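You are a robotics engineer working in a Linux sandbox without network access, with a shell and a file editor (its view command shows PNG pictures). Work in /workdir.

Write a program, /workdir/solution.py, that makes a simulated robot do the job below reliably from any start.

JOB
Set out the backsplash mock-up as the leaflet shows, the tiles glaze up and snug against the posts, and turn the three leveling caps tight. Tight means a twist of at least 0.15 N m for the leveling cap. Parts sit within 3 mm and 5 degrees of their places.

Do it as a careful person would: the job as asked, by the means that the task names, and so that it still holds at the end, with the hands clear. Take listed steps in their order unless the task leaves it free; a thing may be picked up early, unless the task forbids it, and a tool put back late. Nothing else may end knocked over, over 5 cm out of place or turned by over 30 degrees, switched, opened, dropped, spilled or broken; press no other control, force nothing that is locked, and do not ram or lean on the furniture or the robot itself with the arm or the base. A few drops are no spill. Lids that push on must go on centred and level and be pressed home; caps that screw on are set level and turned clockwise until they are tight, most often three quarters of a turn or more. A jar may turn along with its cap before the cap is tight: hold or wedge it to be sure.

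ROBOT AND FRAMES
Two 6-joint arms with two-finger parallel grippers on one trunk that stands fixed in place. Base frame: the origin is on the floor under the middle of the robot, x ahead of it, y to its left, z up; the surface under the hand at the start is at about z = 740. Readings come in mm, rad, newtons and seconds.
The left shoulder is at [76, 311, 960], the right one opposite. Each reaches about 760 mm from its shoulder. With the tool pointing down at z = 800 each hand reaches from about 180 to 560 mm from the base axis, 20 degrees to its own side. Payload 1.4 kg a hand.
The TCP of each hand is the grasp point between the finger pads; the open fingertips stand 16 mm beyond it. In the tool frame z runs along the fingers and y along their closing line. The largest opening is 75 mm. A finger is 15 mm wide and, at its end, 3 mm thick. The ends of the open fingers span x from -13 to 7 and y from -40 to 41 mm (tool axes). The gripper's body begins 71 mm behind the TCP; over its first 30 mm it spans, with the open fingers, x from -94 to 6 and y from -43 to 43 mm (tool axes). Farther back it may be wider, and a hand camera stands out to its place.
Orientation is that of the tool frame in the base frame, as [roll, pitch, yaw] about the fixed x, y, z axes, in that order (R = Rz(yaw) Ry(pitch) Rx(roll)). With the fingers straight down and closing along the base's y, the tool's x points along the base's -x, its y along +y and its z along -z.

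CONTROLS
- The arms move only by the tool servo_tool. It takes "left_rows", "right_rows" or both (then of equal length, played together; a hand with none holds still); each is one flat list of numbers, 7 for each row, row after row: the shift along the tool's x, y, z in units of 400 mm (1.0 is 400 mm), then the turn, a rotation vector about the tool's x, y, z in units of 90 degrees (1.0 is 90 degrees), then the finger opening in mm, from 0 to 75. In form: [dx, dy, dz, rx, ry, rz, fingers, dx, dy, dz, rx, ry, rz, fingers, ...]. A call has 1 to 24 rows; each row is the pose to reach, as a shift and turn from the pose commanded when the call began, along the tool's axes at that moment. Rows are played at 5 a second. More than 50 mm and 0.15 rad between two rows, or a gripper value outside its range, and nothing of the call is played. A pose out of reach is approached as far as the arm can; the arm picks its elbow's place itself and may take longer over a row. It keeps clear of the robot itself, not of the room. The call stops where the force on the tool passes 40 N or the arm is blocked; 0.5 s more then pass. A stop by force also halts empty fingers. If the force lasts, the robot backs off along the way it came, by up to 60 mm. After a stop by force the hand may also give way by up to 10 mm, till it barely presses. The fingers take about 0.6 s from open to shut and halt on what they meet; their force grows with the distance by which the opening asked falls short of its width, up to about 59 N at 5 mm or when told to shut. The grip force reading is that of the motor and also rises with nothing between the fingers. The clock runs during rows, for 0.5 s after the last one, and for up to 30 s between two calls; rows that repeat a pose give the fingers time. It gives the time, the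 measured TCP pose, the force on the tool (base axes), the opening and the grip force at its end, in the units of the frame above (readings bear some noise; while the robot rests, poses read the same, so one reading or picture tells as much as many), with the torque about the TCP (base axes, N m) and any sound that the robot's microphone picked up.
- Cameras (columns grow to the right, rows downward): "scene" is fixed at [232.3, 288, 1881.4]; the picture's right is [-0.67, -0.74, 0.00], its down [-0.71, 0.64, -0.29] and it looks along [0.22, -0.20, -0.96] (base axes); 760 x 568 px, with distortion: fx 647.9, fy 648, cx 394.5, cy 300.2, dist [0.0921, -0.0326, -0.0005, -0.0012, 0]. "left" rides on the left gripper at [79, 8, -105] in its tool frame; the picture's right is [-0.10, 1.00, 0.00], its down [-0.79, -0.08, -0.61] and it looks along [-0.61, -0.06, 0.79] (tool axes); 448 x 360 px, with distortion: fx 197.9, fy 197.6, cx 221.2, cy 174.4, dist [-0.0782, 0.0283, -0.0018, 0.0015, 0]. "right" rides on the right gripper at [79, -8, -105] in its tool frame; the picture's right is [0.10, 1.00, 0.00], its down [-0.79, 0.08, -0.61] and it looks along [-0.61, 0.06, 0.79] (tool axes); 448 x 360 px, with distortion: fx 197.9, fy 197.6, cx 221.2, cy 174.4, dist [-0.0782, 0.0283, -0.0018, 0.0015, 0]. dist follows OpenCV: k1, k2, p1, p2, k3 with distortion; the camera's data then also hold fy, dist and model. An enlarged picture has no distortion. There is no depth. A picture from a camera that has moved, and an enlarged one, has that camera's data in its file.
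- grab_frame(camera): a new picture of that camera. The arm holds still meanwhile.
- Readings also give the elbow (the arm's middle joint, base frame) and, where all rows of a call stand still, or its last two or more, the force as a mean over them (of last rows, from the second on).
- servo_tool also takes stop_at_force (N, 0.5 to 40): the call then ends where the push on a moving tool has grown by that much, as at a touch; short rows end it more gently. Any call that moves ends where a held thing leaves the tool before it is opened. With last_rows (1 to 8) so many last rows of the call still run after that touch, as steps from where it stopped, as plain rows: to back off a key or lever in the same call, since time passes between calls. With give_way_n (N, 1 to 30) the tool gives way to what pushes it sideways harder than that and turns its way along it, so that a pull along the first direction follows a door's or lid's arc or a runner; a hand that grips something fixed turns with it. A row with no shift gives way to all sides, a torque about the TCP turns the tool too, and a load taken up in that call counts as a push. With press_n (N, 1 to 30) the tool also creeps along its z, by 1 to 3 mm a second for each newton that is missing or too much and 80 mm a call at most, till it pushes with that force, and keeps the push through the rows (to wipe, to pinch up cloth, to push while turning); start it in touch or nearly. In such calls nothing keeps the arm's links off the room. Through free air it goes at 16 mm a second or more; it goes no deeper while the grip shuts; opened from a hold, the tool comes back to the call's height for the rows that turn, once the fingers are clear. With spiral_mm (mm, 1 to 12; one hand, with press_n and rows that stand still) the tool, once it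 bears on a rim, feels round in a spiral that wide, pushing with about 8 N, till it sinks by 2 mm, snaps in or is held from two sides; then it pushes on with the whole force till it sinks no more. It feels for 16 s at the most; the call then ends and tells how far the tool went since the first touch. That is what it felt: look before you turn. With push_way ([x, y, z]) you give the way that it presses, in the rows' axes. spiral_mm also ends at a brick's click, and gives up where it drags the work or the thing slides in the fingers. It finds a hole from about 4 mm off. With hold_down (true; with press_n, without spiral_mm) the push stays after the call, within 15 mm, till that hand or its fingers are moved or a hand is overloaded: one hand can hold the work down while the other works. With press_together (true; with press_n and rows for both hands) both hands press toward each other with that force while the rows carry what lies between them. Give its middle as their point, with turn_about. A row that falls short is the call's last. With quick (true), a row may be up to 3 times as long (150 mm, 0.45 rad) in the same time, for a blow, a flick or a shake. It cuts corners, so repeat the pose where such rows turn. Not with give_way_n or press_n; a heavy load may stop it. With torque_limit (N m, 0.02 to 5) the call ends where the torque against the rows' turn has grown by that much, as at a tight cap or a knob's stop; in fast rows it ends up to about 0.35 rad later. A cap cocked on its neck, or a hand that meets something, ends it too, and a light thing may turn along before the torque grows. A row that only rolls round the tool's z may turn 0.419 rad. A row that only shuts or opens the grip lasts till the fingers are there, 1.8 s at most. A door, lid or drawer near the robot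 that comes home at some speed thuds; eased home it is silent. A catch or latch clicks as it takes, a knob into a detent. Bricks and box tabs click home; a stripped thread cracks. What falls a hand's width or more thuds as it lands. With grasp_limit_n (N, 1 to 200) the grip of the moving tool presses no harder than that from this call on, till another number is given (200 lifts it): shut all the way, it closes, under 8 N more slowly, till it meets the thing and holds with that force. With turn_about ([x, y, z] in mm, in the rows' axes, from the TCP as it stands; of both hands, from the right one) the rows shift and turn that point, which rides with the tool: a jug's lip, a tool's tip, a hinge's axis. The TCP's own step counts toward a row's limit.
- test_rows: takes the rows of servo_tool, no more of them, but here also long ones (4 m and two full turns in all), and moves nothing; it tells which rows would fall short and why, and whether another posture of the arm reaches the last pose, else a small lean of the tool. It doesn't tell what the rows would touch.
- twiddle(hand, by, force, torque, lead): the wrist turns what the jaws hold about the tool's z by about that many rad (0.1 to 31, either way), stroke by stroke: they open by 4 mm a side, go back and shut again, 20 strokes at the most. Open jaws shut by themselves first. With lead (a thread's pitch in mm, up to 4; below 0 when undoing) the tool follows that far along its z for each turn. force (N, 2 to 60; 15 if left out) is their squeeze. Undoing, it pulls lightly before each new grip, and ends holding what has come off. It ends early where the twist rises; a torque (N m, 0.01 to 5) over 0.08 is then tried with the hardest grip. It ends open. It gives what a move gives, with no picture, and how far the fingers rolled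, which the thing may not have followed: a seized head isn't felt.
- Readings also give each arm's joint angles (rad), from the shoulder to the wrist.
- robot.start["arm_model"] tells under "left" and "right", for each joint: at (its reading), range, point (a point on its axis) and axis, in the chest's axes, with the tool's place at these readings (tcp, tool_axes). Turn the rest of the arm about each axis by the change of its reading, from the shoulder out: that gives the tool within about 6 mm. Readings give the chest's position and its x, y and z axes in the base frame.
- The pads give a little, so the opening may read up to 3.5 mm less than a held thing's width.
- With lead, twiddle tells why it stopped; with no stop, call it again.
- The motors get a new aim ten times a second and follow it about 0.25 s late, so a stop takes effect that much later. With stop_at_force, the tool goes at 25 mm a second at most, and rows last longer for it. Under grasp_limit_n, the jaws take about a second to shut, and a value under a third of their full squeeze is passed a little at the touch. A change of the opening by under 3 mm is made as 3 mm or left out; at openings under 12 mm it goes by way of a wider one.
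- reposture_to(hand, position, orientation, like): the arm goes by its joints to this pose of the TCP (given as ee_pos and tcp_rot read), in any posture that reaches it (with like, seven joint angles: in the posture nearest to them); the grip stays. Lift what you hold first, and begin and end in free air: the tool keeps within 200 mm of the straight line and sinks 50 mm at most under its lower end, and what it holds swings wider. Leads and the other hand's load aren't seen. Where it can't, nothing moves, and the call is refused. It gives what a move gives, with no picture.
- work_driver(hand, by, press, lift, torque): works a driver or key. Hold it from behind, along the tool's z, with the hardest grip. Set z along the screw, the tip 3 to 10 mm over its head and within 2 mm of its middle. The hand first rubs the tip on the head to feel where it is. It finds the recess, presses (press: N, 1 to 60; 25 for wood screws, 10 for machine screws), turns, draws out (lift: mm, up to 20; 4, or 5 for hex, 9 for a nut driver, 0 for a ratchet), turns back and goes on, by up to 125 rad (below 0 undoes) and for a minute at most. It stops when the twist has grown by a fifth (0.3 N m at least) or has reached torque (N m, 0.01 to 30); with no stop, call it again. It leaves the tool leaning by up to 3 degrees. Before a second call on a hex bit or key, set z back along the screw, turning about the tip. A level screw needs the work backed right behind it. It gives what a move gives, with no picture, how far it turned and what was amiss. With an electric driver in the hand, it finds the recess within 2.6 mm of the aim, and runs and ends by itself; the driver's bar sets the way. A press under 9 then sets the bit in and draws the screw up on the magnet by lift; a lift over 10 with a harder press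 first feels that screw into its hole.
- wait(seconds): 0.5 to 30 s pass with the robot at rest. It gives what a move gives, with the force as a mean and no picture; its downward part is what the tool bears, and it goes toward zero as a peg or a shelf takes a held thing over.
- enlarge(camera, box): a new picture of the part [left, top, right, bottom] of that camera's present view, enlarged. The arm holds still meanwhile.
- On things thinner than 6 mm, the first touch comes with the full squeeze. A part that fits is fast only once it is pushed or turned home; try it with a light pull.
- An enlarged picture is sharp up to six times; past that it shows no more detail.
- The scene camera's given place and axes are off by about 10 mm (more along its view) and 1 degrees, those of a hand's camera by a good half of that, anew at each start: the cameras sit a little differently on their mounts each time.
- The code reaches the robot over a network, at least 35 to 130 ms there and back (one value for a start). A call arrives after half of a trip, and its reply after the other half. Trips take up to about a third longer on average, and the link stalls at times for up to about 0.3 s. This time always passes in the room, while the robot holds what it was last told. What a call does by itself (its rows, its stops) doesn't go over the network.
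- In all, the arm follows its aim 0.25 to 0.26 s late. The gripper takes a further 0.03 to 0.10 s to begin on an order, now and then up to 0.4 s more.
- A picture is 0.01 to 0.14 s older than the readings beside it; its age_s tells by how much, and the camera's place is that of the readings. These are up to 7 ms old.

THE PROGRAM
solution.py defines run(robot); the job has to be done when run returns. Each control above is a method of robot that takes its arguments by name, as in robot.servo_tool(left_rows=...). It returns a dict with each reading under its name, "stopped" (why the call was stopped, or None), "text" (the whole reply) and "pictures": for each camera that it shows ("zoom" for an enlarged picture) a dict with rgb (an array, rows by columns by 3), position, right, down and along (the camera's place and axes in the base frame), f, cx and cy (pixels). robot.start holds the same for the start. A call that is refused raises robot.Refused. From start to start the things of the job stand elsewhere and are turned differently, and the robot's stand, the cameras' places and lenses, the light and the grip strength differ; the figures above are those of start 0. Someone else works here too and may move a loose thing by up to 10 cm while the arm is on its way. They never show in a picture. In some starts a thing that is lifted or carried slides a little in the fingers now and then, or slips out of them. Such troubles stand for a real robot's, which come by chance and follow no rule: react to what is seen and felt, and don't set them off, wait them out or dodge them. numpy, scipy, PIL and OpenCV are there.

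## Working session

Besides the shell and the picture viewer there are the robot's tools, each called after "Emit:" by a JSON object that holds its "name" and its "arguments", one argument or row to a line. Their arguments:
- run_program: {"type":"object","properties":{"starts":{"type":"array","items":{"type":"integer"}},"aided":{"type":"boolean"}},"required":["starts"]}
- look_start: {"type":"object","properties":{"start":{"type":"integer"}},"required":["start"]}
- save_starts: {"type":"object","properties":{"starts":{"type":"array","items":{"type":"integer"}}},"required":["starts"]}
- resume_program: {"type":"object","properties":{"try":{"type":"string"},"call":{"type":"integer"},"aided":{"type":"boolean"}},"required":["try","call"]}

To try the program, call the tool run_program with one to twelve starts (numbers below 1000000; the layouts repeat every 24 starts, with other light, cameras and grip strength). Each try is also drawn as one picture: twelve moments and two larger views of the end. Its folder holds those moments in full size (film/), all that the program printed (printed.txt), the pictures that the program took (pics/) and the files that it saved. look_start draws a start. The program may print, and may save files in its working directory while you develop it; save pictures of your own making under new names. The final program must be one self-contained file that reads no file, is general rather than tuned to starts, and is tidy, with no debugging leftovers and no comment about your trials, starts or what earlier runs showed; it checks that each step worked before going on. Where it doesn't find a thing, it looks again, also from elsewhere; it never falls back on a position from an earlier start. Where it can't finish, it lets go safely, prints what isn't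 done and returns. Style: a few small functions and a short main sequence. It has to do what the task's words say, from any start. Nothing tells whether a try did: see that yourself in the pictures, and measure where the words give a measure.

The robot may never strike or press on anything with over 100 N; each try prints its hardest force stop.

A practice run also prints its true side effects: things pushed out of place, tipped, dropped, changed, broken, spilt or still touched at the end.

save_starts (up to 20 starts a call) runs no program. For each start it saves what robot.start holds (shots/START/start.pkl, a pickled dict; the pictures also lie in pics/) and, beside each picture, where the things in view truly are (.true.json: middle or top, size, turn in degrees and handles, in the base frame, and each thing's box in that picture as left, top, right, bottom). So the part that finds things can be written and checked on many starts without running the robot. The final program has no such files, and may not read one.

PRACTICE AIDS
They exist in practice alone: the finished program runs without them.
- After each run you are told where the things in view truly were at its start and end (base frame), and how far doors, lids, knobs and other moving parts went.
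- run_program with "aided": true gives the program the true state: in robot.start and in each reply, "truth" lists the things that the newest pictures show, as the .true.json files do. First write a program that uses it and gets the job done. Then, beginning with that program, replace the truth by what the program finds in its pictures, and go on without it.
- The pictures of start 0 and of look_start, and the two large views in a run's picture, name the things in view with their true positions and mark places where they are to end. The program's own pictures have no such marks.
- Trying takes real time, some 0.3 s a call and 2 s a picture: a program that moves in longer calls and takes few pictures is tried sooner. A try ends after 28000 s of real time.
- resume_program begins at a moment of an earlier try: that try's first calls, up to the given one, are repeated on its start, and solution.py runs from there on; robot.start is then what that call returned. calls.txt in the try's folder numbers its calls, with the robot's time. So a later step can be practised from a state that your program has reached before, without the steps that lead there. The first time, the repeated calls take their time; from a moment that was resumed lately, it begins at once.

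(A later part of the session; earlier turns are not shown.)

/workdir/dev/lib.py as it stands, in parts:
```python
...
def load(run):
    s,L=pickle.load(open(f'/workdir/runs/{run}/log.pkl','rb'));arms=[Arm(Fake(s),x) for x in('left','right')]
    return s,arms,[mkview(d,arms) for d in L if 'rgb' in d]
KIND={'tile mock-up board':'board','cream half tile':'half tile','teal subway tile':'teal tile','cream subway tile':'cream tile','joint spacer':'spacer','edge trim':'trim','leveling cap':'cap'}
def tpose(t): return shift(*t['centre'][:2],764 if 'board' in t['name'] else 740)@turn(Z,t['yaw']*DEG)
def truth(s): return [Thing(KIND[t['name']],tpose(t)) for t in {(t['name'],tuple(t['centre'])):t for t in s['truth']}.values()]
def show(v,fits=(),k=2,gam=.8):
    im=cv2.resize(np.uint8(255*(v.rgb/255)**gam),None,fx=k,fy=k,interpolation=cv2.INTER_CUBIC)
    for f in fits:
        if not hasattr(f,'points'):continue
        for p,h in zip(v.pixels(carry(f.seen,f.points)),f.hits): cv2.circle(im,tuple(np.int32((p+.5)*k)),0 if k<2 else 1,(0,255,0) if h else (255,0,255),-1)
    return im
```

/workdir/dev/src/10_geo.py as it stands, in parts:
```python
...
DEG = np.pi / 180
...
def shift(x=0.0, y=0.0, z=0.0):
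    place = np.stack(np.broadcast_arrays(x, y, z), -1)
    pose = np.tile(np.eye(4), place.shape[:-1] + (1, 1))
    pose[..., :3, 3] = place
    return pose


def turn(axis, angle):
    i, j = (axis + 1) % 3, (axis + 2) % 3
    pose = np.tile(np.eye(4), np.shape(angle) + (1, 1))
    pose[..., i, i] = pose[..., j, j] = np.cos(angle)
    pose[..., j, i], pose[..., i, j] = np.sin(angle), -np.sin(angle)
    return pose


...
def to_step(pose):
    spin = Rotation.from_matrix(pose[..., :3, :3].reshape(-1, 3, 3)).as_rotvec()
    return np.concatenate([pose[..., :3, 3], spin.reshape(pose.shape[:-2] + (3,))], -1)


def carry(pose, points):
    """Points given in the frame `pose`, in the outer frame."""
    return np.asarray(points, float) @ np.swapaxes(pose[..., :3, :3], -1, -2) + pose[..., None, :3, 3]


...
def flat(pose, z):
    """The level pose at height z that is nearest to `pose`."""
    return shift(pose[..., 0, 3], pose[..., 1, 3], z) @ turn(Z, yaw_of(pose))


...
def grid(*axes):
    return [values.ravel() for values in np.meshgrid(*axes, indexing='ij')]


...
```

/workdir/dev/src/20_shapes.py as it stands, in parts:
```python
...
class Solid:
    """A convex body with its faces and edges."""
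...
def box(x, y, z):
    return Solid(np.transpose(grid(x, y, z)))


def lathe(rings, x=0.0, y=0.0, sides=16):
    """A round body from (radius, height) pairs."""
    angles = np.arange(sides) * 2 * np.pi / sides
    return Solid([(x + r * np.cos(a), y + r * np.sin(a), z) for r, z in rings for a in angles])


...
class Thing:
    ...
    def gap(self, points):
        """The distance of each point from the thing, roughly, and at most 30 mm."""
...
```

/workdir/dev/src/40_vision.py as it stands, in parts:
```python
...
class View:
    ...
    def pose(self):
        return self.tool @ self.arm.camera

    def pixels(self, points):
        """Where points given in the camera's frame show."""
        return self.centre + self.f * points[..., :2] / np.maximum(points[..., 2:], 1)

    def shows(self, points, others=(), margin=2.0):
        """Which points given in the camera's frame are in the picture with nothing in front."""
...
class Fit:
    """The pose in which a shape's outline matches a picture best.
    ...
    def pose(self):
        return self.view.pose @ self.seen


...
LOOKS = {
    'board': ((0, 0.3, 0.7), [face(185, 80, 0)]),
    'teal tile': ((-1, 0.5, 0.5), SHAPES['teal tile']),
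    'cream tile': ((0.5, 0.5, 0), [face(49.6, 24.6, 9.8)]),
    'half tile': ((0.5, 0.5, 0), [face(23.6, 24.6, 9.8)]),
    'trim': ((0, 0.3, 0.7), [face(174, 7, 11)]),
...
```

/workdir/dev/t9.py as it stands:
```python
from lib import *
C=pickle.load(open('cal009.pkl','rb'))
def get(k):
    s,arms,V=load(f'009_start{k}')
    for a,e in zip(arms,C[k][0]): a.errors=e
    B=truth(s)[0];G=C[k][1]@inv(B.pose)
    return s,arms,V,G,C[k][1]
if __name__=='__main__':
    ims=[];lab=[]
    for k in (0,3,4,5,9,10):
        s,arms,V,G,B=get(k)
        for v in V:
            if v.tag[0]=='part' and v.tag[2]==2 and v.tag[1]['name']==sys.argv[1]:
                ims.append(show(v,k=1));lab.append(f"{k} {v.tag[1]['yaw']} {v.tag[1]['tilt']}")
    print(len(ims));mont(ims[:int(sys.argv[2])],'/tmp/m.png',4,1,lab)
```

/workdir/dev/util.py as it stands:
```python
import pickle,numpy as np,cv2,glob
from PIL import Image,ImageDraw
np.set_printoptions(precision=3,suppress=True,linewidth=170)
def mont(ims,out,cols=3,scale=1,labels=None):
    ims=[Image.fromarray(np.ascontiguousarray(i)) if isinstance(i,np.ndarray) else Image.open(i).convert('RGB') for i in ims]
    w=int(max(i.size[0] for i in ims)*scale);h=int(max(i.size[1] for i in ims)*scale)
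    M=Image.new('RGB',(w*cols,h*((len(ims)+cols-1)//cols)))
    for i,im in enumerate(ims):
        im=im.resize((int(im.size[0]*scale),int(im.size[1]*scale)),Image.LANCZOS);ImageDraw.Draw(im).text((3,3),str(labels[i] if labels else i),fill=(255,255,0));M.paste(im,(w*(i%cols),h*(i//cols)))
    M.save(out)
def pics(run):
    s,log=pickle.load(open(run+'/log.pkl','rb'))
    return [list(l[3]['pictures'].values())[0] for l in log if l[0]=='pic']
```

View /tmp/m.png

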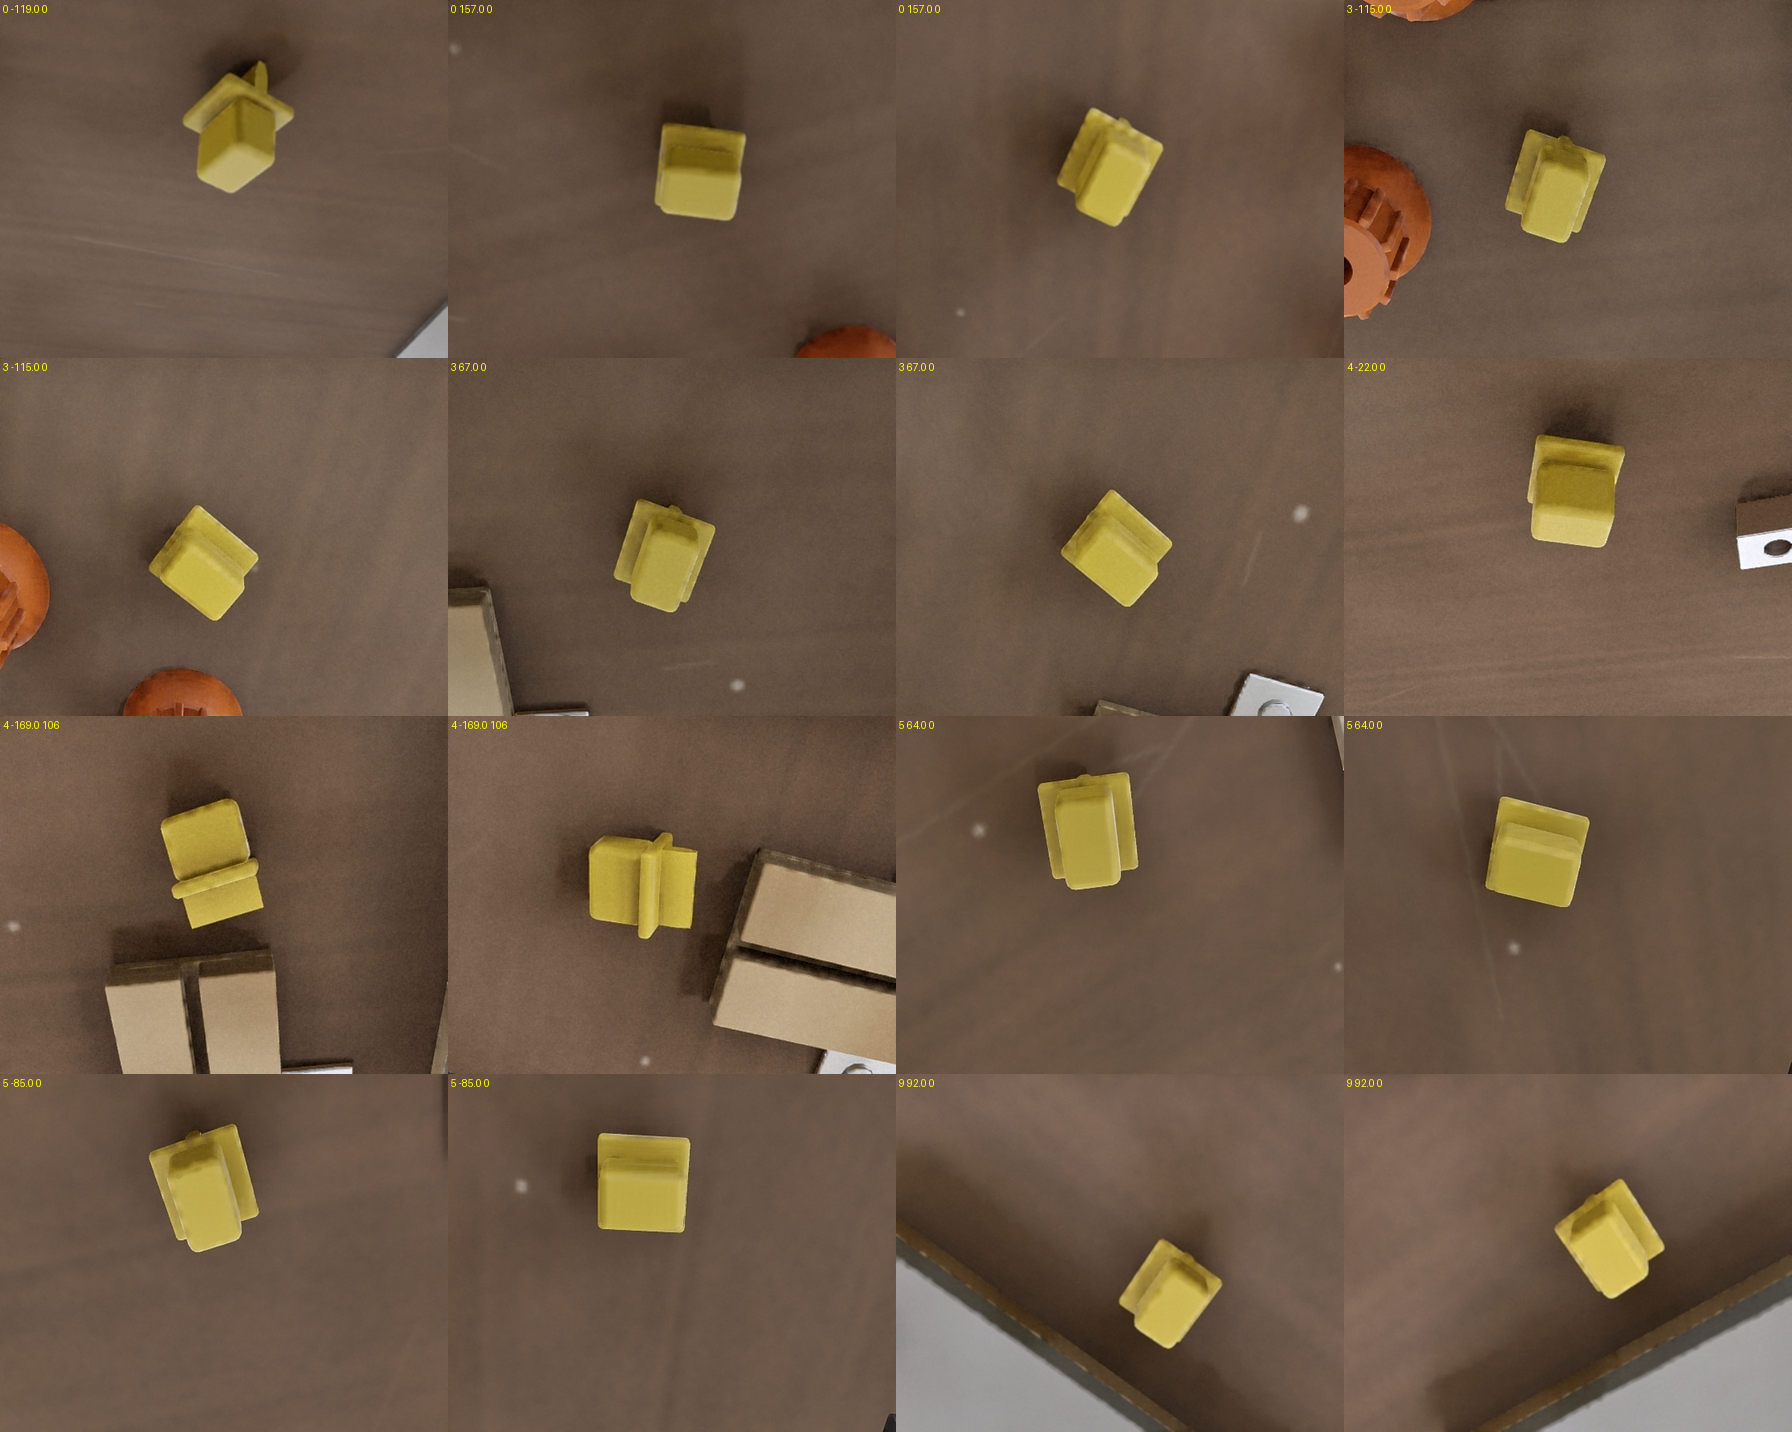

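```bash
cd /workdir/dev; python3 t9.py 'leveling cap' 12; cat > t10.py <<'E'
from t9 import *
import lib
from scipy.optimize import minimize
items=[]
for k in (0,3,4,5,9,10):
    s,arms,V,G,B=get(k)
    for v in V:
        if v.tag[0]=='part' and v.tag[2]==2 and v.tag[1]['name']=='joint spacer':
            t=v.tag[1];g=G@tpose(t)@turn(Z,90*DEG);g=flat(g,740)
            items.append((v,g,t))
def shape(p):
    bl,bt,bh,f,ft,hl,ht,H,r=p
    def rbox(x,y,z0,z1,r): return Solid([(sx*(x-a),sy*(y-b),z) for sx in(-1,1) for sy in(-1,1) for z,c in((z0+r,0),(z1-r,0),(z0,r),(z1,r)) for a,b in((c,r+c*0),(r,c))])
    return [box((-bl,bl),(-bt,bt),(0,bh)),box((-f,f),(-f,f),(bh,bh+ft)),box((-hl,hl),(-ht,ht),(bh+ft,H))]
p=np.array([8,1.5,8,9.7,2.5,8.5,5.3,24.7,1])
lib.LOOKS['spacer']=((0,1,-1),shape(p))
fits=[];ims=[]
for v,g,t in items:
    if t['tilt']:
        gs=[flat(g,740)@turn(Z,a)@shift(0,0,9)@turn(X,106*DEG)@shift(0,0,-12.5) for a in np.arange(12)*30*DEG]
    else: gs=[g,g@turn(Z,90*DEG)]
    f=max([Fit(v,'spacer',x,[6,6,3,.03,.03,.3],search=8) for x in gs],key=lambda f:f.score);fits.append(f)
    ims.append(show(v,[f],k=1));print(t['yaw'],round(f.score,2),to_step(inv(g)@f.pose)*[1,1,1,57,57,57],np.abs(f.miss).mean().round(2))
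mont(ims[:16],'/tmp/m2.png',4,1)
pickle.dump([f.pose for f in fits],open('/tmp/sp.pkl','wb'))
E
python3 t10.py
```

```text
36
-119.0 0.99 [ 1.29 -1.89 -4.74  0.94 -0.09  0.07] 0.59
157.0 0.94 [ 4.66  3.04  2.61  0.38 -1.57 -0.47] 0.72
157.0 0.89 [ 5.41  4.15  2.17  0.06 -0.7   0.11] 1.22
-115.0 0.94 [ 0.11  0.31 -2.41  0.42 -1.3  -0.89] 0.73
-115.0 0.99 [-1.07 -0.85 -1.69  1.75 -0.74 -0.  ] 0.39
67.0 1.0 [ 2.07  1.44  2.05  1.33  1.36 -0.73] 0.53
67.0 1.0 [ 2.26 -0.76  1.96  0.41  0.29 -0.49] 0.29
-22.0 1.0 [ 1.82 -3.75 -1.19 -0.59  0.02  0.3 ] 0.4
-169.0 0.88 [  2.01  11.86  16.36 106.02  -0.25  -0.06] 1.07
-169.0 0.89 [  1.14  12.29  17.77 106.     0.11   0.05] 0.93
64.0 0.99 [ 0.1   1.86  1.9   0.17 -0.36  0.32] 0.57
64.0 0.99 [-0.2   1.71  4.73 -0.2  -1.5  -0.1 ] 0.38
-85.0 0.99 [ 1.59 -2.48  2.89 -0.19 -1.7   2.2 ] 0.84
-85.0 0.99 [-0.71  0.41  3.63  0.08  0.08  0.14] 0.47
92.0 0.91 [ 0.64 -0.25 -3.34 -1.42  0.5  -0.11] 0.54
92.0 0.98 [ 2.56 -1.49  4.   -0.43  0.17  0.25] 0.46
127.0 1.0 [ 3.97 -1.    3.57  0.43 -0.05  0.75] 0.27
127.0 1.0 [ 4.83  0.74  1.43 -0.35 -0.22  0.47] 0.29
74.0 0.99 [ 2.54 -0.21  2.32  0.63 -0.   -0.51] 0.41
74.0 0.99 [ 0.84 -1.26 -2.11  0.28  0.84 -0.07] 0.37
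0.0 0.97 [-2.28 -2.06 -0.92 -0.19 -0.13  0.94] 0.76
```

View /tmp/m.png

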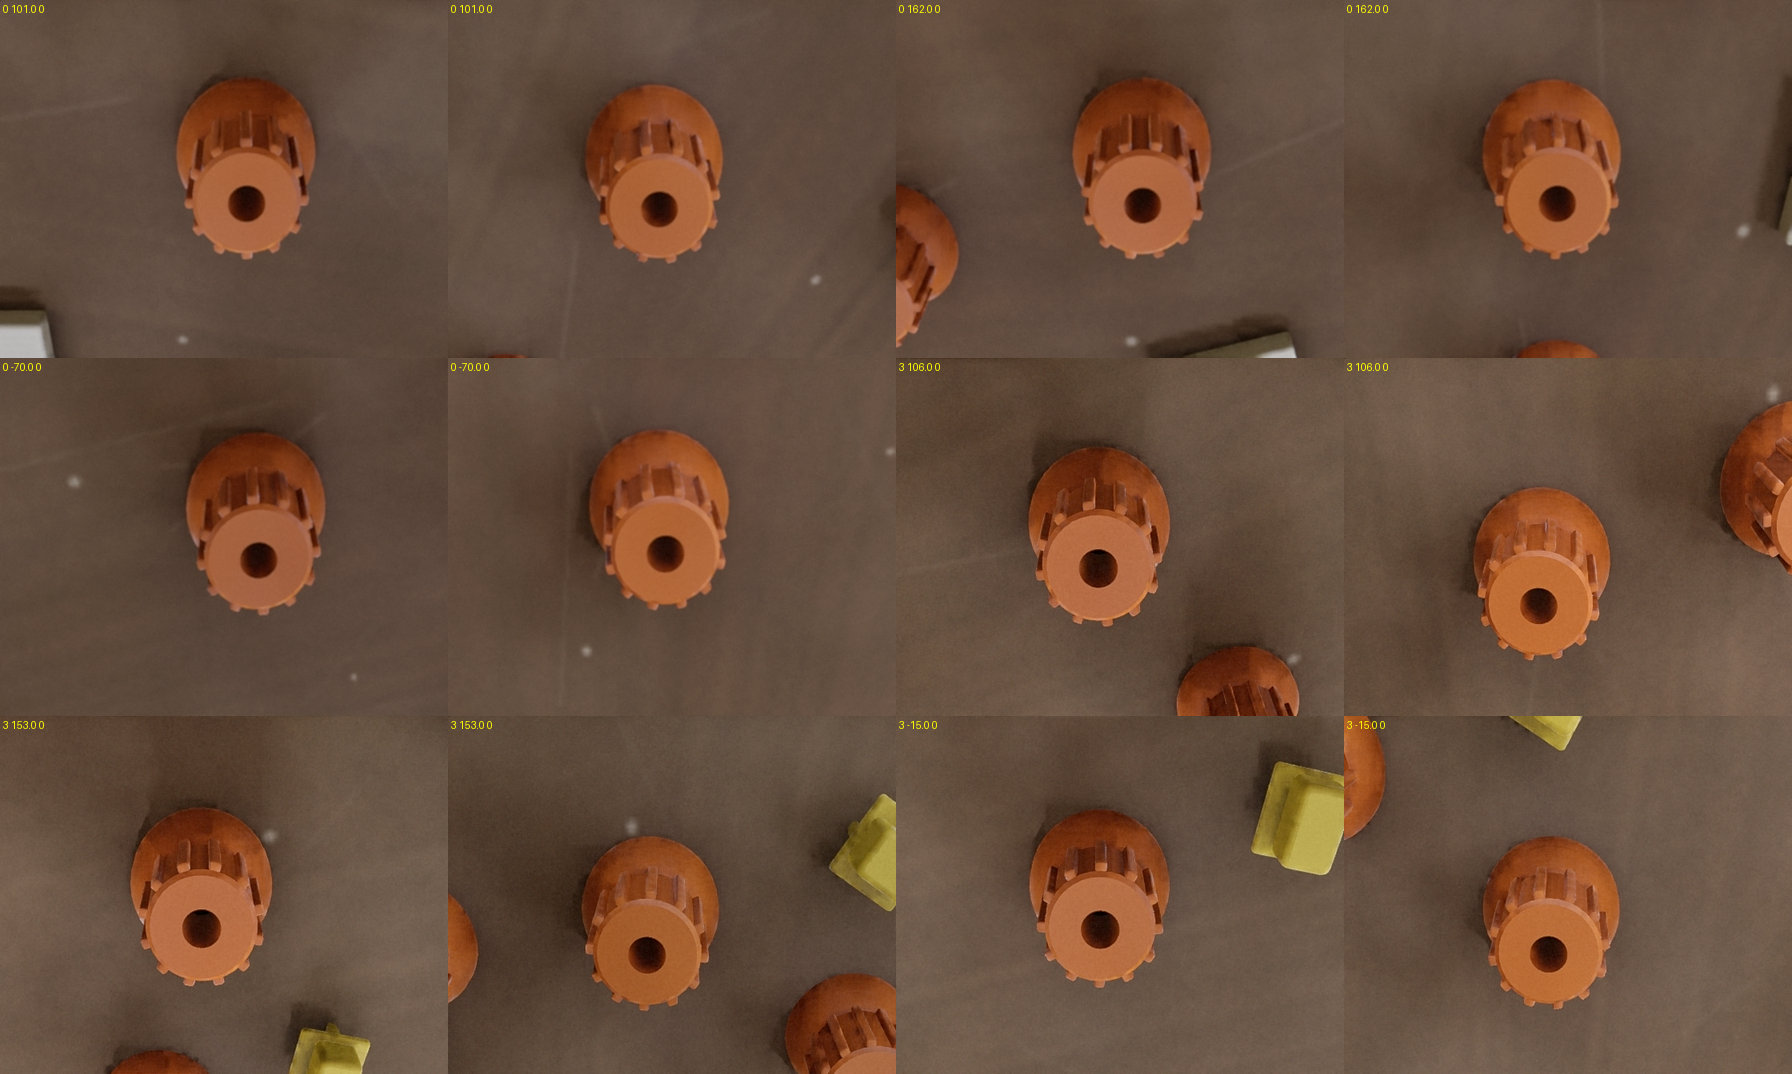

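```bash
cd /workdir/dev; cat > t10.py <<'E'
from t9 import *
import lib
name=sys.argv[1]
kind=KIND[name]
items=[]
for k in (0,3,4,5,9,10):
    s,arms,V,G,B=get(k)
    for v in V:
        if v.tag[0]=='part' and v.tag[2]==2 and v.tag[1]['name']==name:
            t=v.tag[1];g=G@tpose(t)@turn(Z,90*DEG);g=flat(g,740)
            items.append((v,g,t))
def rbox(x,y,z0,z1,r,rz0,rz1): 
    P=[]
    for z,c in ((z0,rz0),(z0+rz0,0),(z1-rz1,0),(z1,rz1)):
        for sx in(-1,1):
            for sy in(-1,1): P+=[(sx*(x-c),sy*(y-max(r,c)),z),(sx*(x-max(r,c)),sy*(y-c),z)]
    return Solid(np.unique(P,axis=0))
if kind=='spacer':
    def shape(p):
        bl,bt,bh,ft,hl,ht,r,r2=p
        return [box((-bl,bl),(-bt,bt),(0,bh)),rbox(10,10,bh,bh+ft,r2,r2,r2),rbox(hl,ht,bh+ft,25,r,0,r)]
    p=np.array([8,1.5,8,2.5,8.5,5.3,1,.6]);tint=(0,1,-1)
else:
    def shape(p):
        h0,r1,h1,r2,h2,r3,r4=p
        return [lathe([(18,0),(18,h0),(r1,h1)],sides=24),lathe([(r4,h1),(r2,h2),(r3,35)],sides=24)]
    p=np.array([3,13,11,12.7,33,11.5,13]);tint=(1,-1,0);items=items[::2]
lib.LOOKS[kind]=(tint,shape(p))
poses=[]
for v,g,t in items:
    if t['tilt']:
        gs=[flat(g,740)@turn(Z,a)@shift(0,0,9)@turn(X,106*DEG)@shift(0,0,-12.5) for a in np.arange(12)*30*DEG]
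    else: gs=[g]
    poses.append(max([Fit(v,kind,x,[6,6,3,.02,.02,.3],search=8) for x in gs],key=lambda f:f.score).pose)
def cost(p):
    lib.LOOKS[kind]=(tint,shape(p));F=[Fit(v,kind,x,[6,6,6,.02,.02,.3],search=1.2) for (v,g,t),x in zip(items,poses)]
    return np.mean([np.mean(np.log(1+(f.miss/.7)**2)) for f in F]),F
c,F=cost(p)
for st in (.6,.4,.3,.2,.12):
    for i in range(len(p)):
        for sg in(1,-1):
            while 1:
                q=p.copy();q[i]+=sg*st
                if q[i]<=0:break
                c2,F2=cost(q)
                if c2<c:p,c,F=q,c2,F2
                else:break
    poses=[f.pose for f in F];print(p,c)
for (v,g,t),f in zip(items,F):print(t['yaw'],round(f.score,2),to_step(inv(g)@f.pose)*[1,1,1,57,57,57],np.abs(f.miss).mean().round(2))
def crop(f):
    im=show(f.view,[f],k=3);c=np.int32(f.view.pixels(carry(f.seen,[(0,0,14)]))[0]*3).clip(300,780);return im[c[1]-300:c[1]+300,c[0]-300:c[0]+300]
mont([crop(F[i]) for i in (0,1,3,7,8,9)],f'/tmp/m_{kind}.png',3,1)
E
python3 t10.py 'joint spacer' > /tmp/a.txt & python3 t10.py 'leveling cap'; wait; cat /tmp/a.txt
```

```text
[ 2.4 13.6 11.  12.7 32.4 11.5 12.4] 0.6995783225095735
[ 2.8 14.8 11.  12.7 32.4 11.5 12.4] 0.6939973056821243
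[ 2.8 14.5 11.  12.7 32.4 11.5 12.4] 0.6867465097647566
[ 2.8 14.5 11.  12.7 32.4 11.5 12.4] 0.6867465097647566
[ 2.8 14.5 11.  12.7 32.4 11.5 12.4] 0.6867465097647566
101.0 0.92 [-0.04  0.04  6.26  0.11  0.78  1.33] 0.81
162.0 0.93 [ 3.73  0.37  7.41  1.09 -0.2  -8.51] 0.81
-70.0 0.93 [-3.45 -2.5   8.08 -1.01 -0.93 -8.81] 0.67
106.0 0.92 [ 1.2  -2.42  6.37  1.26  1.3  -2.23] 0.84
153.0 0.9 [ 0.37 -1.97  5.91  1.54  0.35 -2.85] 0.82
-15.0 0.88 [-0.52  2.73  4.89 -0.69  0.28 -2.78] 0.78
99.0 0.9 [ 0.85  1.9   7.07 -0.27  0.61  0.1 ] 0.66
47.0 0.9 [-0.28 -0.42  7.22  0.27  0.45  1.29] 0.72
-13.0 0.91 [-1.02 -1.64  8.53 -0.82  0.65 -6.51] 0.62
-162.0 0.9 [ 0.93  0.06  5.18  0.99 -0.75  6.56] 0.64
-22.0 0.92 [-0.23  0.    6.74 -1.85 -1.06  5.81] 0.89
-11.0 0.91 [-0.92 -0.    6.86 -1.79  0.57  4.75] 0.78
-142.0 0.89 [-1.38 -1.79  4.79 -0.01  0.02 -1.79] 0.91
88.0 0.89 [ 3.6   1.33  6.86 -0.44  0.58 -1.85] 0.79
32.0 0.91 [ 0.38  5.04  7.68 -0.51  0.84 -7.59] 0.69
-132.0 0.93 [-0.66 -1.39  6.5   0.54  0.31  5.51] 0.55
158.0 0.9 [ 1.39 -1.52  6.27  0.9   0.58  4.33] 0.71
-55.0 0.88 [-2.81  1.76  6.87 -0.41 -0.31 -5.42] 0.65
[8.6 1.5 8.6 1.9 8.5 5.9 1.  0.6] 0.4498295727674694
[8.6 1.1 8.6 1.9 8.5 5.9 1.  0.6] 0.4213608588409272
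[8.6 1.1 8.6 1.9 8.5 5.9 1.  0.6] 0.41723557582007575
[8.8 1.1 8.6 1.9 8.5 5.9 1.  0.6] 0.40565423197210987
[8.8  1.1  8.48 1.78 8.5  5.9  1.   0.6 ] 0.40466928908190025
-119.0 0.94 [-2.13 -3.81 -1.94  2.2   0.15  0.98] 0.66
157.0 0.95 [ 4.58  3.49  1.48  1.01 -2.22 -0.25] 0.63
157.0 0.94 [ 4.91  4.67  3.78  1.75 -0.23  0.  ] 0.51
-115.0 0.92 [-1.54 -0.37  0.98  0.31  0.23 -0.26] 0.64
-115.0 1.0 [-2.14 -0.89  0.67 -1.08  0.94 -0.76] 0.24
67.0 1.0 [ 1.89  1.    0.55 -0.42 -0.23 -0.26] 0.26
67.0 1.0 [ 2.13 -0.29  0.79  1.2  -0.66 -0.66] 0.23
-22.0 0.99 [ 1.99 -3.17 -1.11  0.85 -0.02  0.77] 0.51
-169.0 0.91 [  1.87  10.74  18.98 104.61   1.52  -0.38] 0.88
-169.0 0.97 [  0.83  12.46  17.82 105.     1.11   1.24] 0.76
64.0 0.98 [ 0.3   2.27  3.47  0.61 -0.27  0.22] 0.33
64.0 0.97 [-0.68  2.28  3.52  1.13  0.05  0.2 ] 0.19
-85.0 0.97 [ 0.79 -2.55  3.99 -0.39 -0.24 -0.19] 0.51
-85.0 0.99 [-0.66 -0.39  0.49 -0.45 -0.14  0.03] 0.44
92.0 0.97 [ 1.97  0.23  3.71  1.13 -0.92  0.44] 0.48
92.0 1.0 [ 2.88 -0.91  1.96  0.76 -0.16  0.4 ] 0.27
127.0 1.0 [ 3.79 -0.53  2.12  1.11 -0.97  0.62] 0.22
127.0 1.0 [ 5.44  1.05  1.71  1.59 -3.26 -0.09] 0.32
74.0 0.99 [ 2.33 -0.72  0.65  0.04 -0.85 -0.56] 0.39
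74.0 0.99 [ 1.27 -1.11  1.67  0.12  2.59 -0.02] 0.36
0.0 0.9 [-2.84 -1.07 -0.46 -0.69  1.64 -1.67] 0.82
```

View /tmp/m_spacer.png

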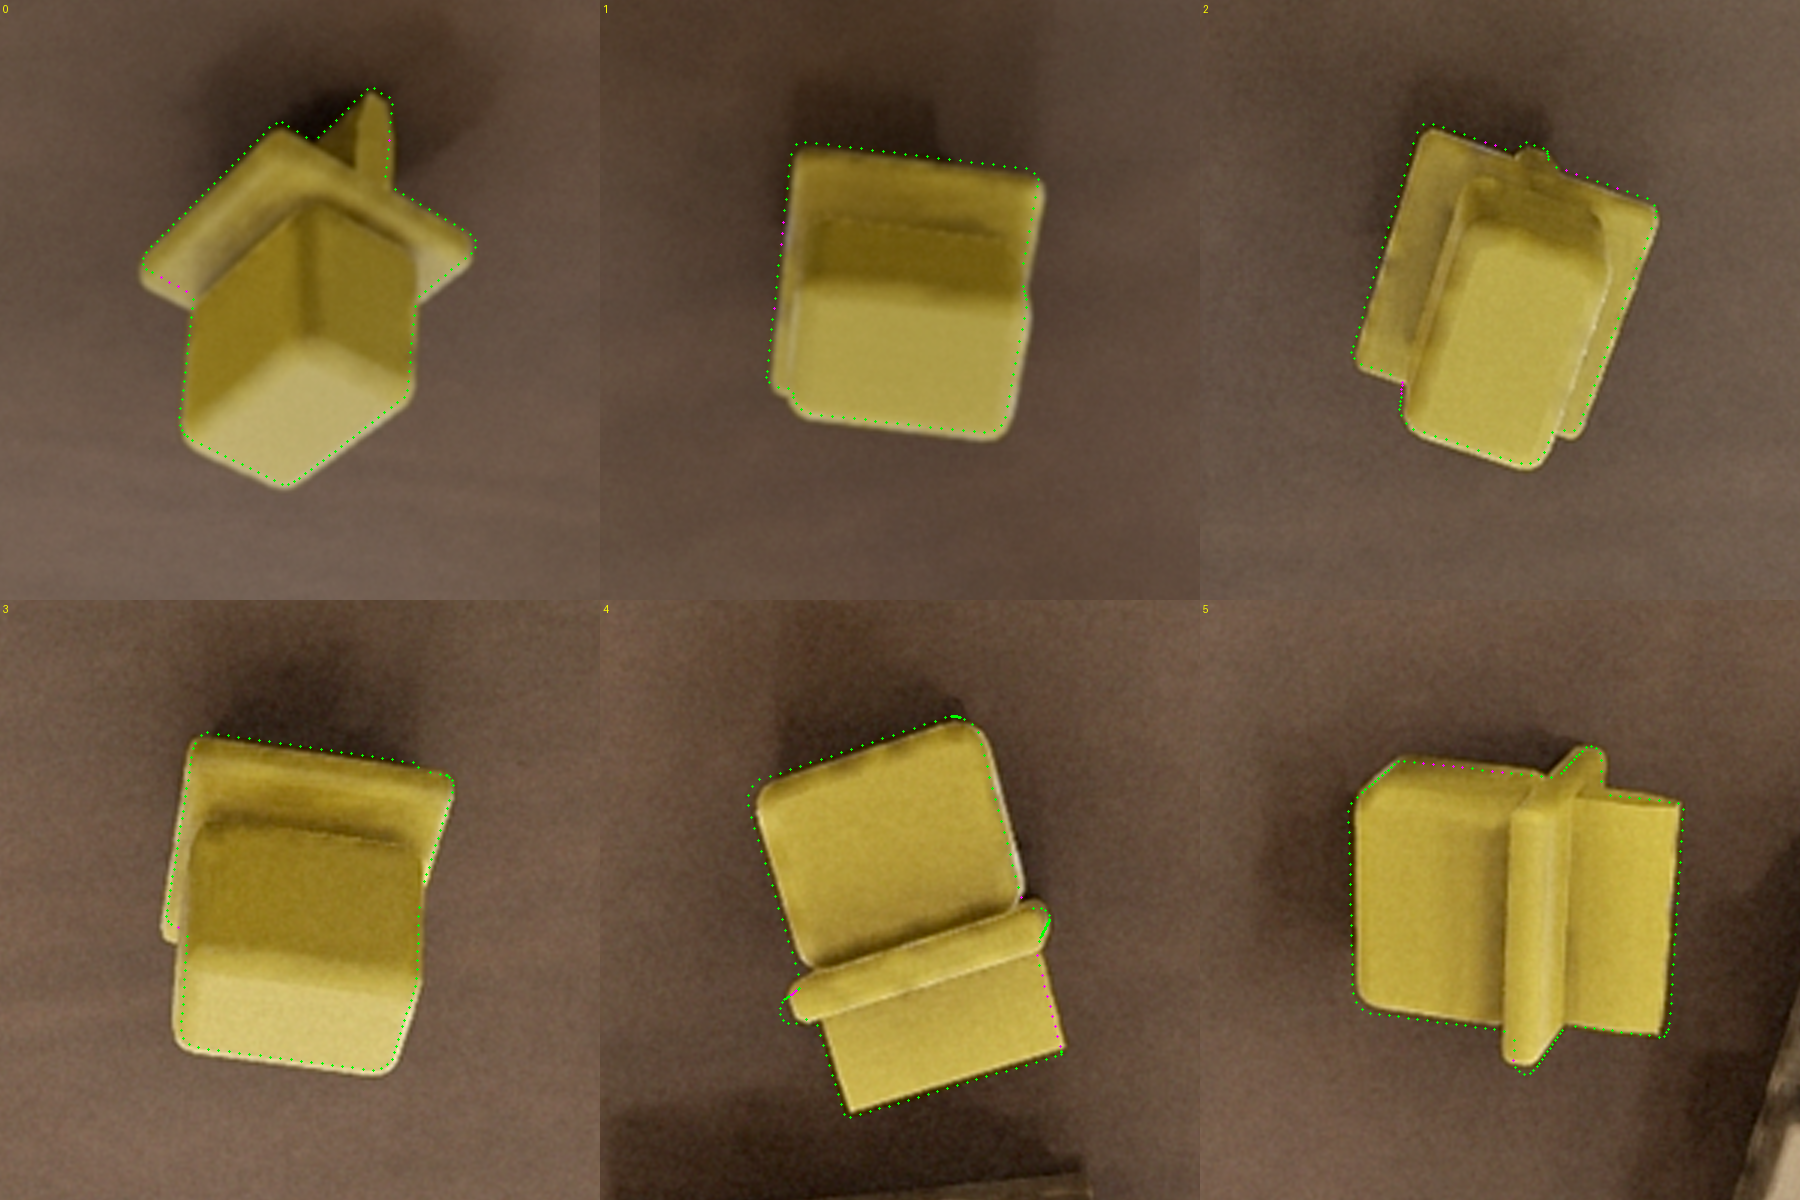

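```bash
cd /workdir/dev; cat > t11.py <<'E'
from t9 import *
ims=[]
for k in (3,9):
    s,arms,V,G,B=get(k)
    ims+=[show(v,k=1) for v in V if v.tag[0]=='survey']
mont(ims,'/tmp/m.png',5,.85)
E
python3 t11.py; python3 - <<'E'
import pickle,numpy as np
for k in range(12):
    s=pickle.load(open(f'/workdir/shots/{k}/start.pkl','rb'))
    import json
    T={}
    for c in('scene','left','right'):
        d=json.load(open(f'/workdir/shots/{k}/pics/000_{c}.true.json'));d=d if isinstance(d,list) else d.get('things',d)
        for t in d:T[(t['name'],tuple(t['centre']))]=t
    out=[]
    for t in T.values():
        c=np.array(t['centre']);r=min(np.hypot(c[0]-60,c[1]-y) for y in(300,-300))
        if r>540 or 'board' in t['name'] or 'trim' in t['name']: out.append(f"{t['name'].split()[0][:4]}{t['name'].split()[-1][:4]}({c[0]:.0f},{c[1]:.0f},{t['yaw']:.0f})r{r:.0f}")
    print(k,len(T),' '.join(out))
E
```

```text
0 14 tileboar(477,31,-95)r496 creatile(697,-362,-111)r640 tealtile(610,473,-100)r577 tealtile(642,271,9)r583 joinspac(687,-270,-119)r628 edgetrim(307,-77,-102)r333
1 14 tileboar(466,-37,-90)r484 tealtile(662,444,8)r619 tealtile(653,205,101)r601 joinspac(689,-437,56)r644 joinspac(613,-72,-68)r598 edgetrim(322,56,-78)r358
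2 14 tileboar(468,-120,-90)r446 tealtile(604,217,57)r550 joinspac(732,-482,-59)r696 edgetrim(636,-259,-96)r577
3 14 tileboar(425,-186,16)r382 creatile(732,-585,57)r730 tealtile(618,244,87)r561 creatile(542,-626,-133)r582 tealtile(693,39,28)r685 edgetrim(713,-209,86)r659
4 14 tileboar(489,-131,-94)r461 creatile(625,-418,7)r577 tealtile(647,248,6)r589 joinspac(665,-502,-22)r638 edgetrim(688,-291,-86)r628
5 14 tileboar(474,-83,-88)r467 creatile(629,-455,-82)r590 tealtile(617,221,89)r563 edgetrim(611,-67,-82)r598
6 14 tileboar(460,73,-89)r460 tealtile(621,325,141)r562 joinspac(650,-244,-73)r593 edgetrim(653,54,-88)r642
7 14 tileboar(486,-82,-86)r479 creatile(764,-390,-14)r710 tealtile(647,229,-93)r591 joinspac(715,-258,172)r656 joinspac(685,-315,-103)r625 edgetrim(642,-72,-103)r625
8 14 tileboar(468,80,-90)r464 creatile(698,-276,-120)r638 tealtile(637,293,-129)r577 edgetrim(599,5,-81)r614
9 14 tileboar(538,36,-91)r546 creatile(645,-331,34)r586 tealtile(605,514,-76)r586 tealtile(730,336,-28)r671 edgetrim(693,-2,-88)r700
10 14 tileboar(490,67,-86)r489 tealtile(640,420,48)r592 joinspac(721,-322,0)r661 edgetrim(632,18,-84)r638
11 14 tileboar(488,-70,-97)r486 creatile(712,-556,117)r700 creatile(538,-552,-81)r540 tealtile(679,276,132)r619 joinspac(601,-435,124)r558 joinspac(666,-287,105)r606 edgetrim(653,-77,-89)r634
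```

View /tmp/m.png

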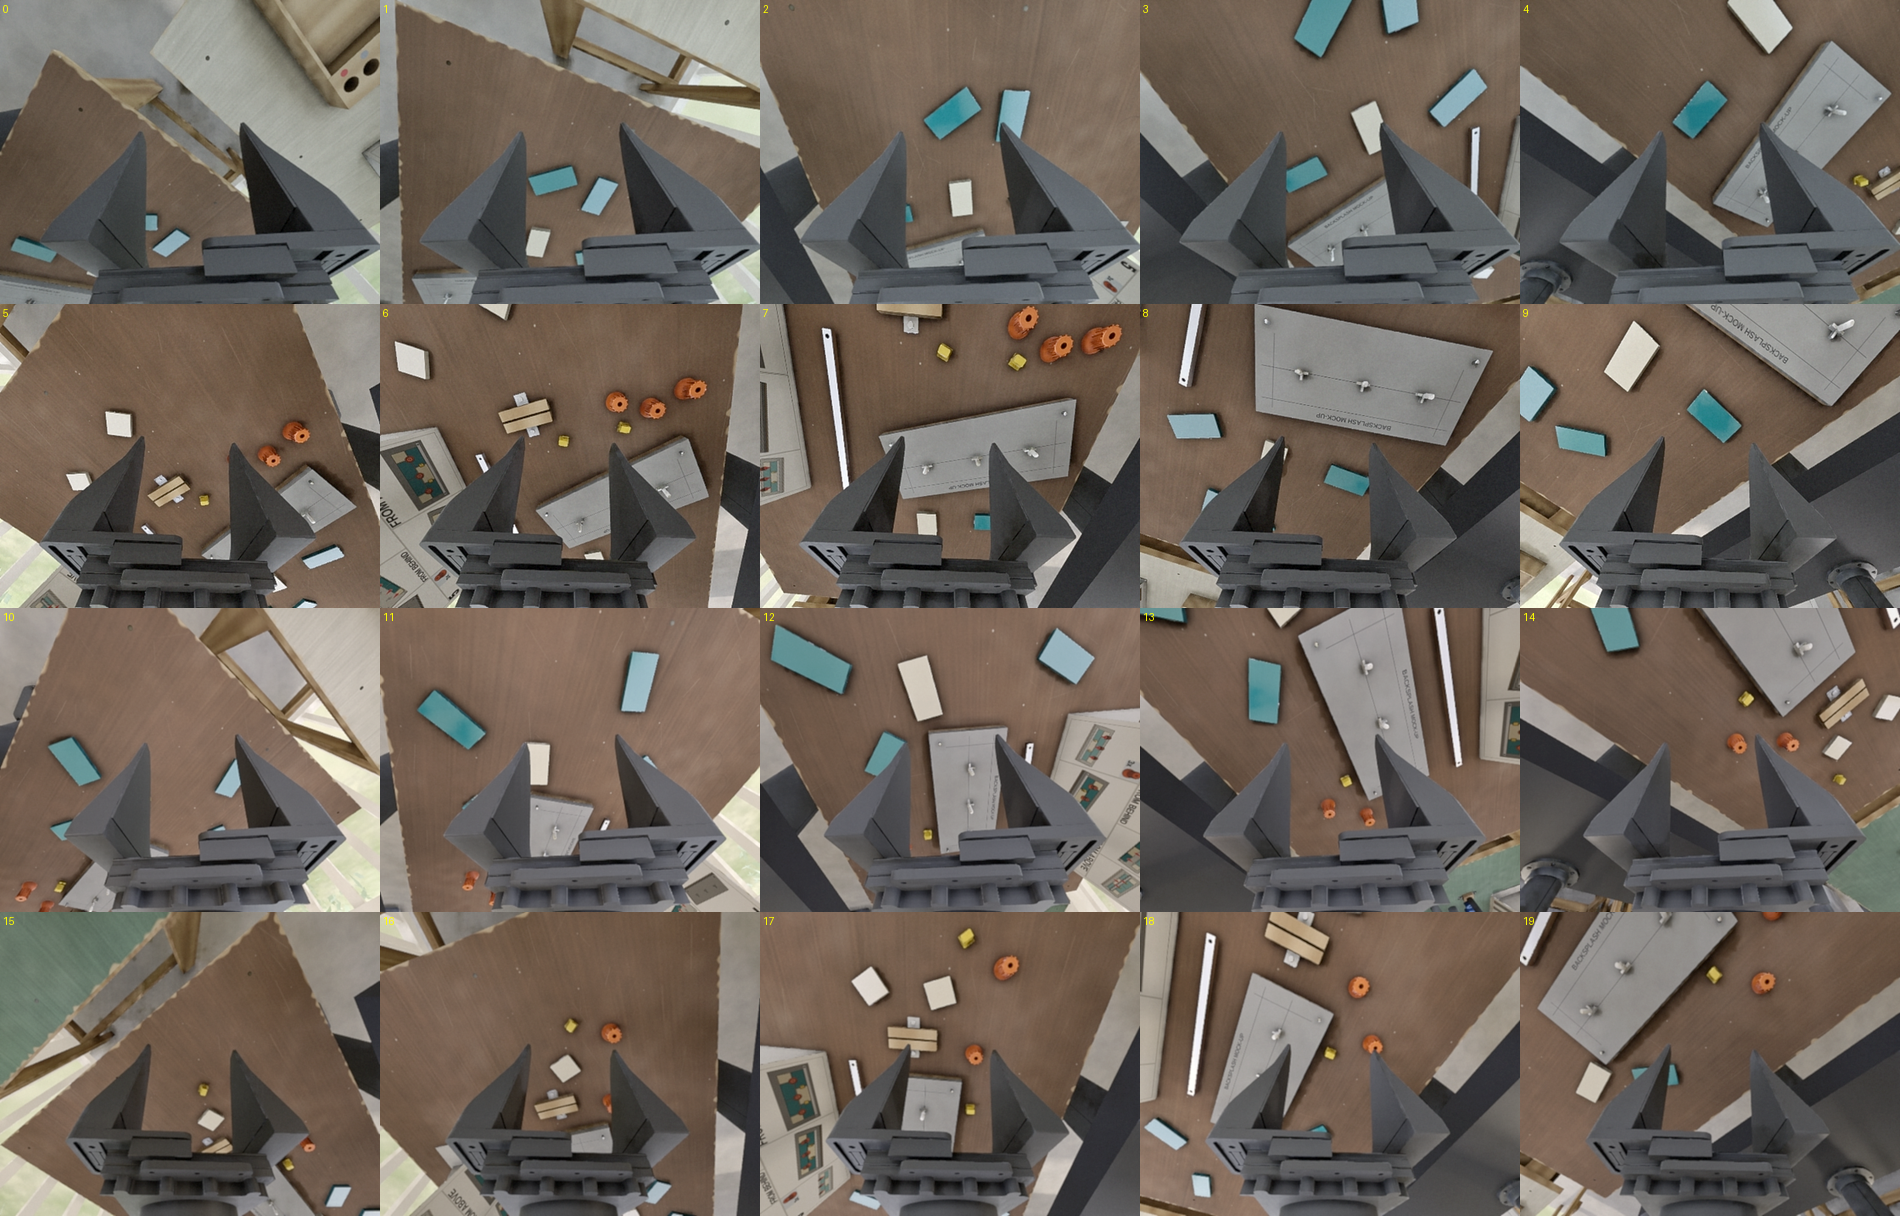

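```bash
cd /workdir/dev; cat > t12.py <<'E'
from t9 import *
import matplotlib; matplotlib.use('Agg'); import matplotlib.pyplot as plt
R={}
def feat(rgb):
    l=np.log(rgb+8);return np.stack([l[...,0]-l[...,1],l[...,1]-l[...,2],l[...,1]],-1)
def samp(v,P,oth=()):
    c=carry(inv(v.pose),P);ok=v.shows(c,oth,5);px=v.pixels(c[ok]).round().astype(int);return feat(v.rgb[px[:,1],px[:,0]])
for k in (0,3,4,5,9,10):
    s,arms,V,G,B=get(k);T=truth(s)
    for t in T:t.pose=flat(G@t.pose,t.pose[2,3])
    P=np.transpose(grid(np.arange(280,700,10),np.arange(-600,600,10),[740]));P=P[np.min([t.gap(P+(0,0,15*(t.kind=='board'))) for t in T],0)>20]
    tb=[[],[]]
    for v in V:
        if v.f>250:continue
        f=samp(v,P,T)
        if len(f)<30:continue
        m=np.median(f,0);tb[v.arm.side=='right'].append(m)
        R.setdefault('table',[]).append(f[::40]-m)
        for t in T:
            h={'board':0,'cap':35,'spacer':25,'trim':11}.get(t.kind,10);e={'board':(170,70),'cap':(8,8),'spacer':(2,4),'trim':(150,1)}.get(t.kind,(15,15))
            f=samp(v,carry(t.pose,np.transpose(grid(np.linspace(-e[0],e[0],6),np.linspace(-e[1],e[1],4),[h]))),[x for x in T if x is not t])
            if len(f)>8 and norm(t.place-v.pose[:3,3])<480:R.setdefault(t.kind,[]).append(np.median(f,0)[None]-m)
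    for x in tb: print(k,np.mean(x,0),np.std(x,0),np.min(x,0)[2],np.max(x,0)[2])
fig,ax=plt.subplots(1,2,figsize=(18,9))
for k,x in R.items():
    x=np.vstack(x);ax[0].plot(x[:,0],x[:,1],'.',label=k,ms=4);ax[1].plot(x[:,0]+x[:,1],x[:,2],'.',ms=4)
ax[0].legend();ax[0].grid();ax[1].grid();plt.tight_layout();plt.savefig('/tmp/m.png',dpi=85)
E
python3 t12.py
```

```text
Traceback (most recent call last):
  File "/workdir/dev/t12.py", line 2, in <module>
    import matplotlib; matplotlib.use('Agg'); import matplotlib.pyplot as plt
    ^^^^^^^^^^^^^^^^^
ModuleNotFoundError: No module named 'matplotlib'
```

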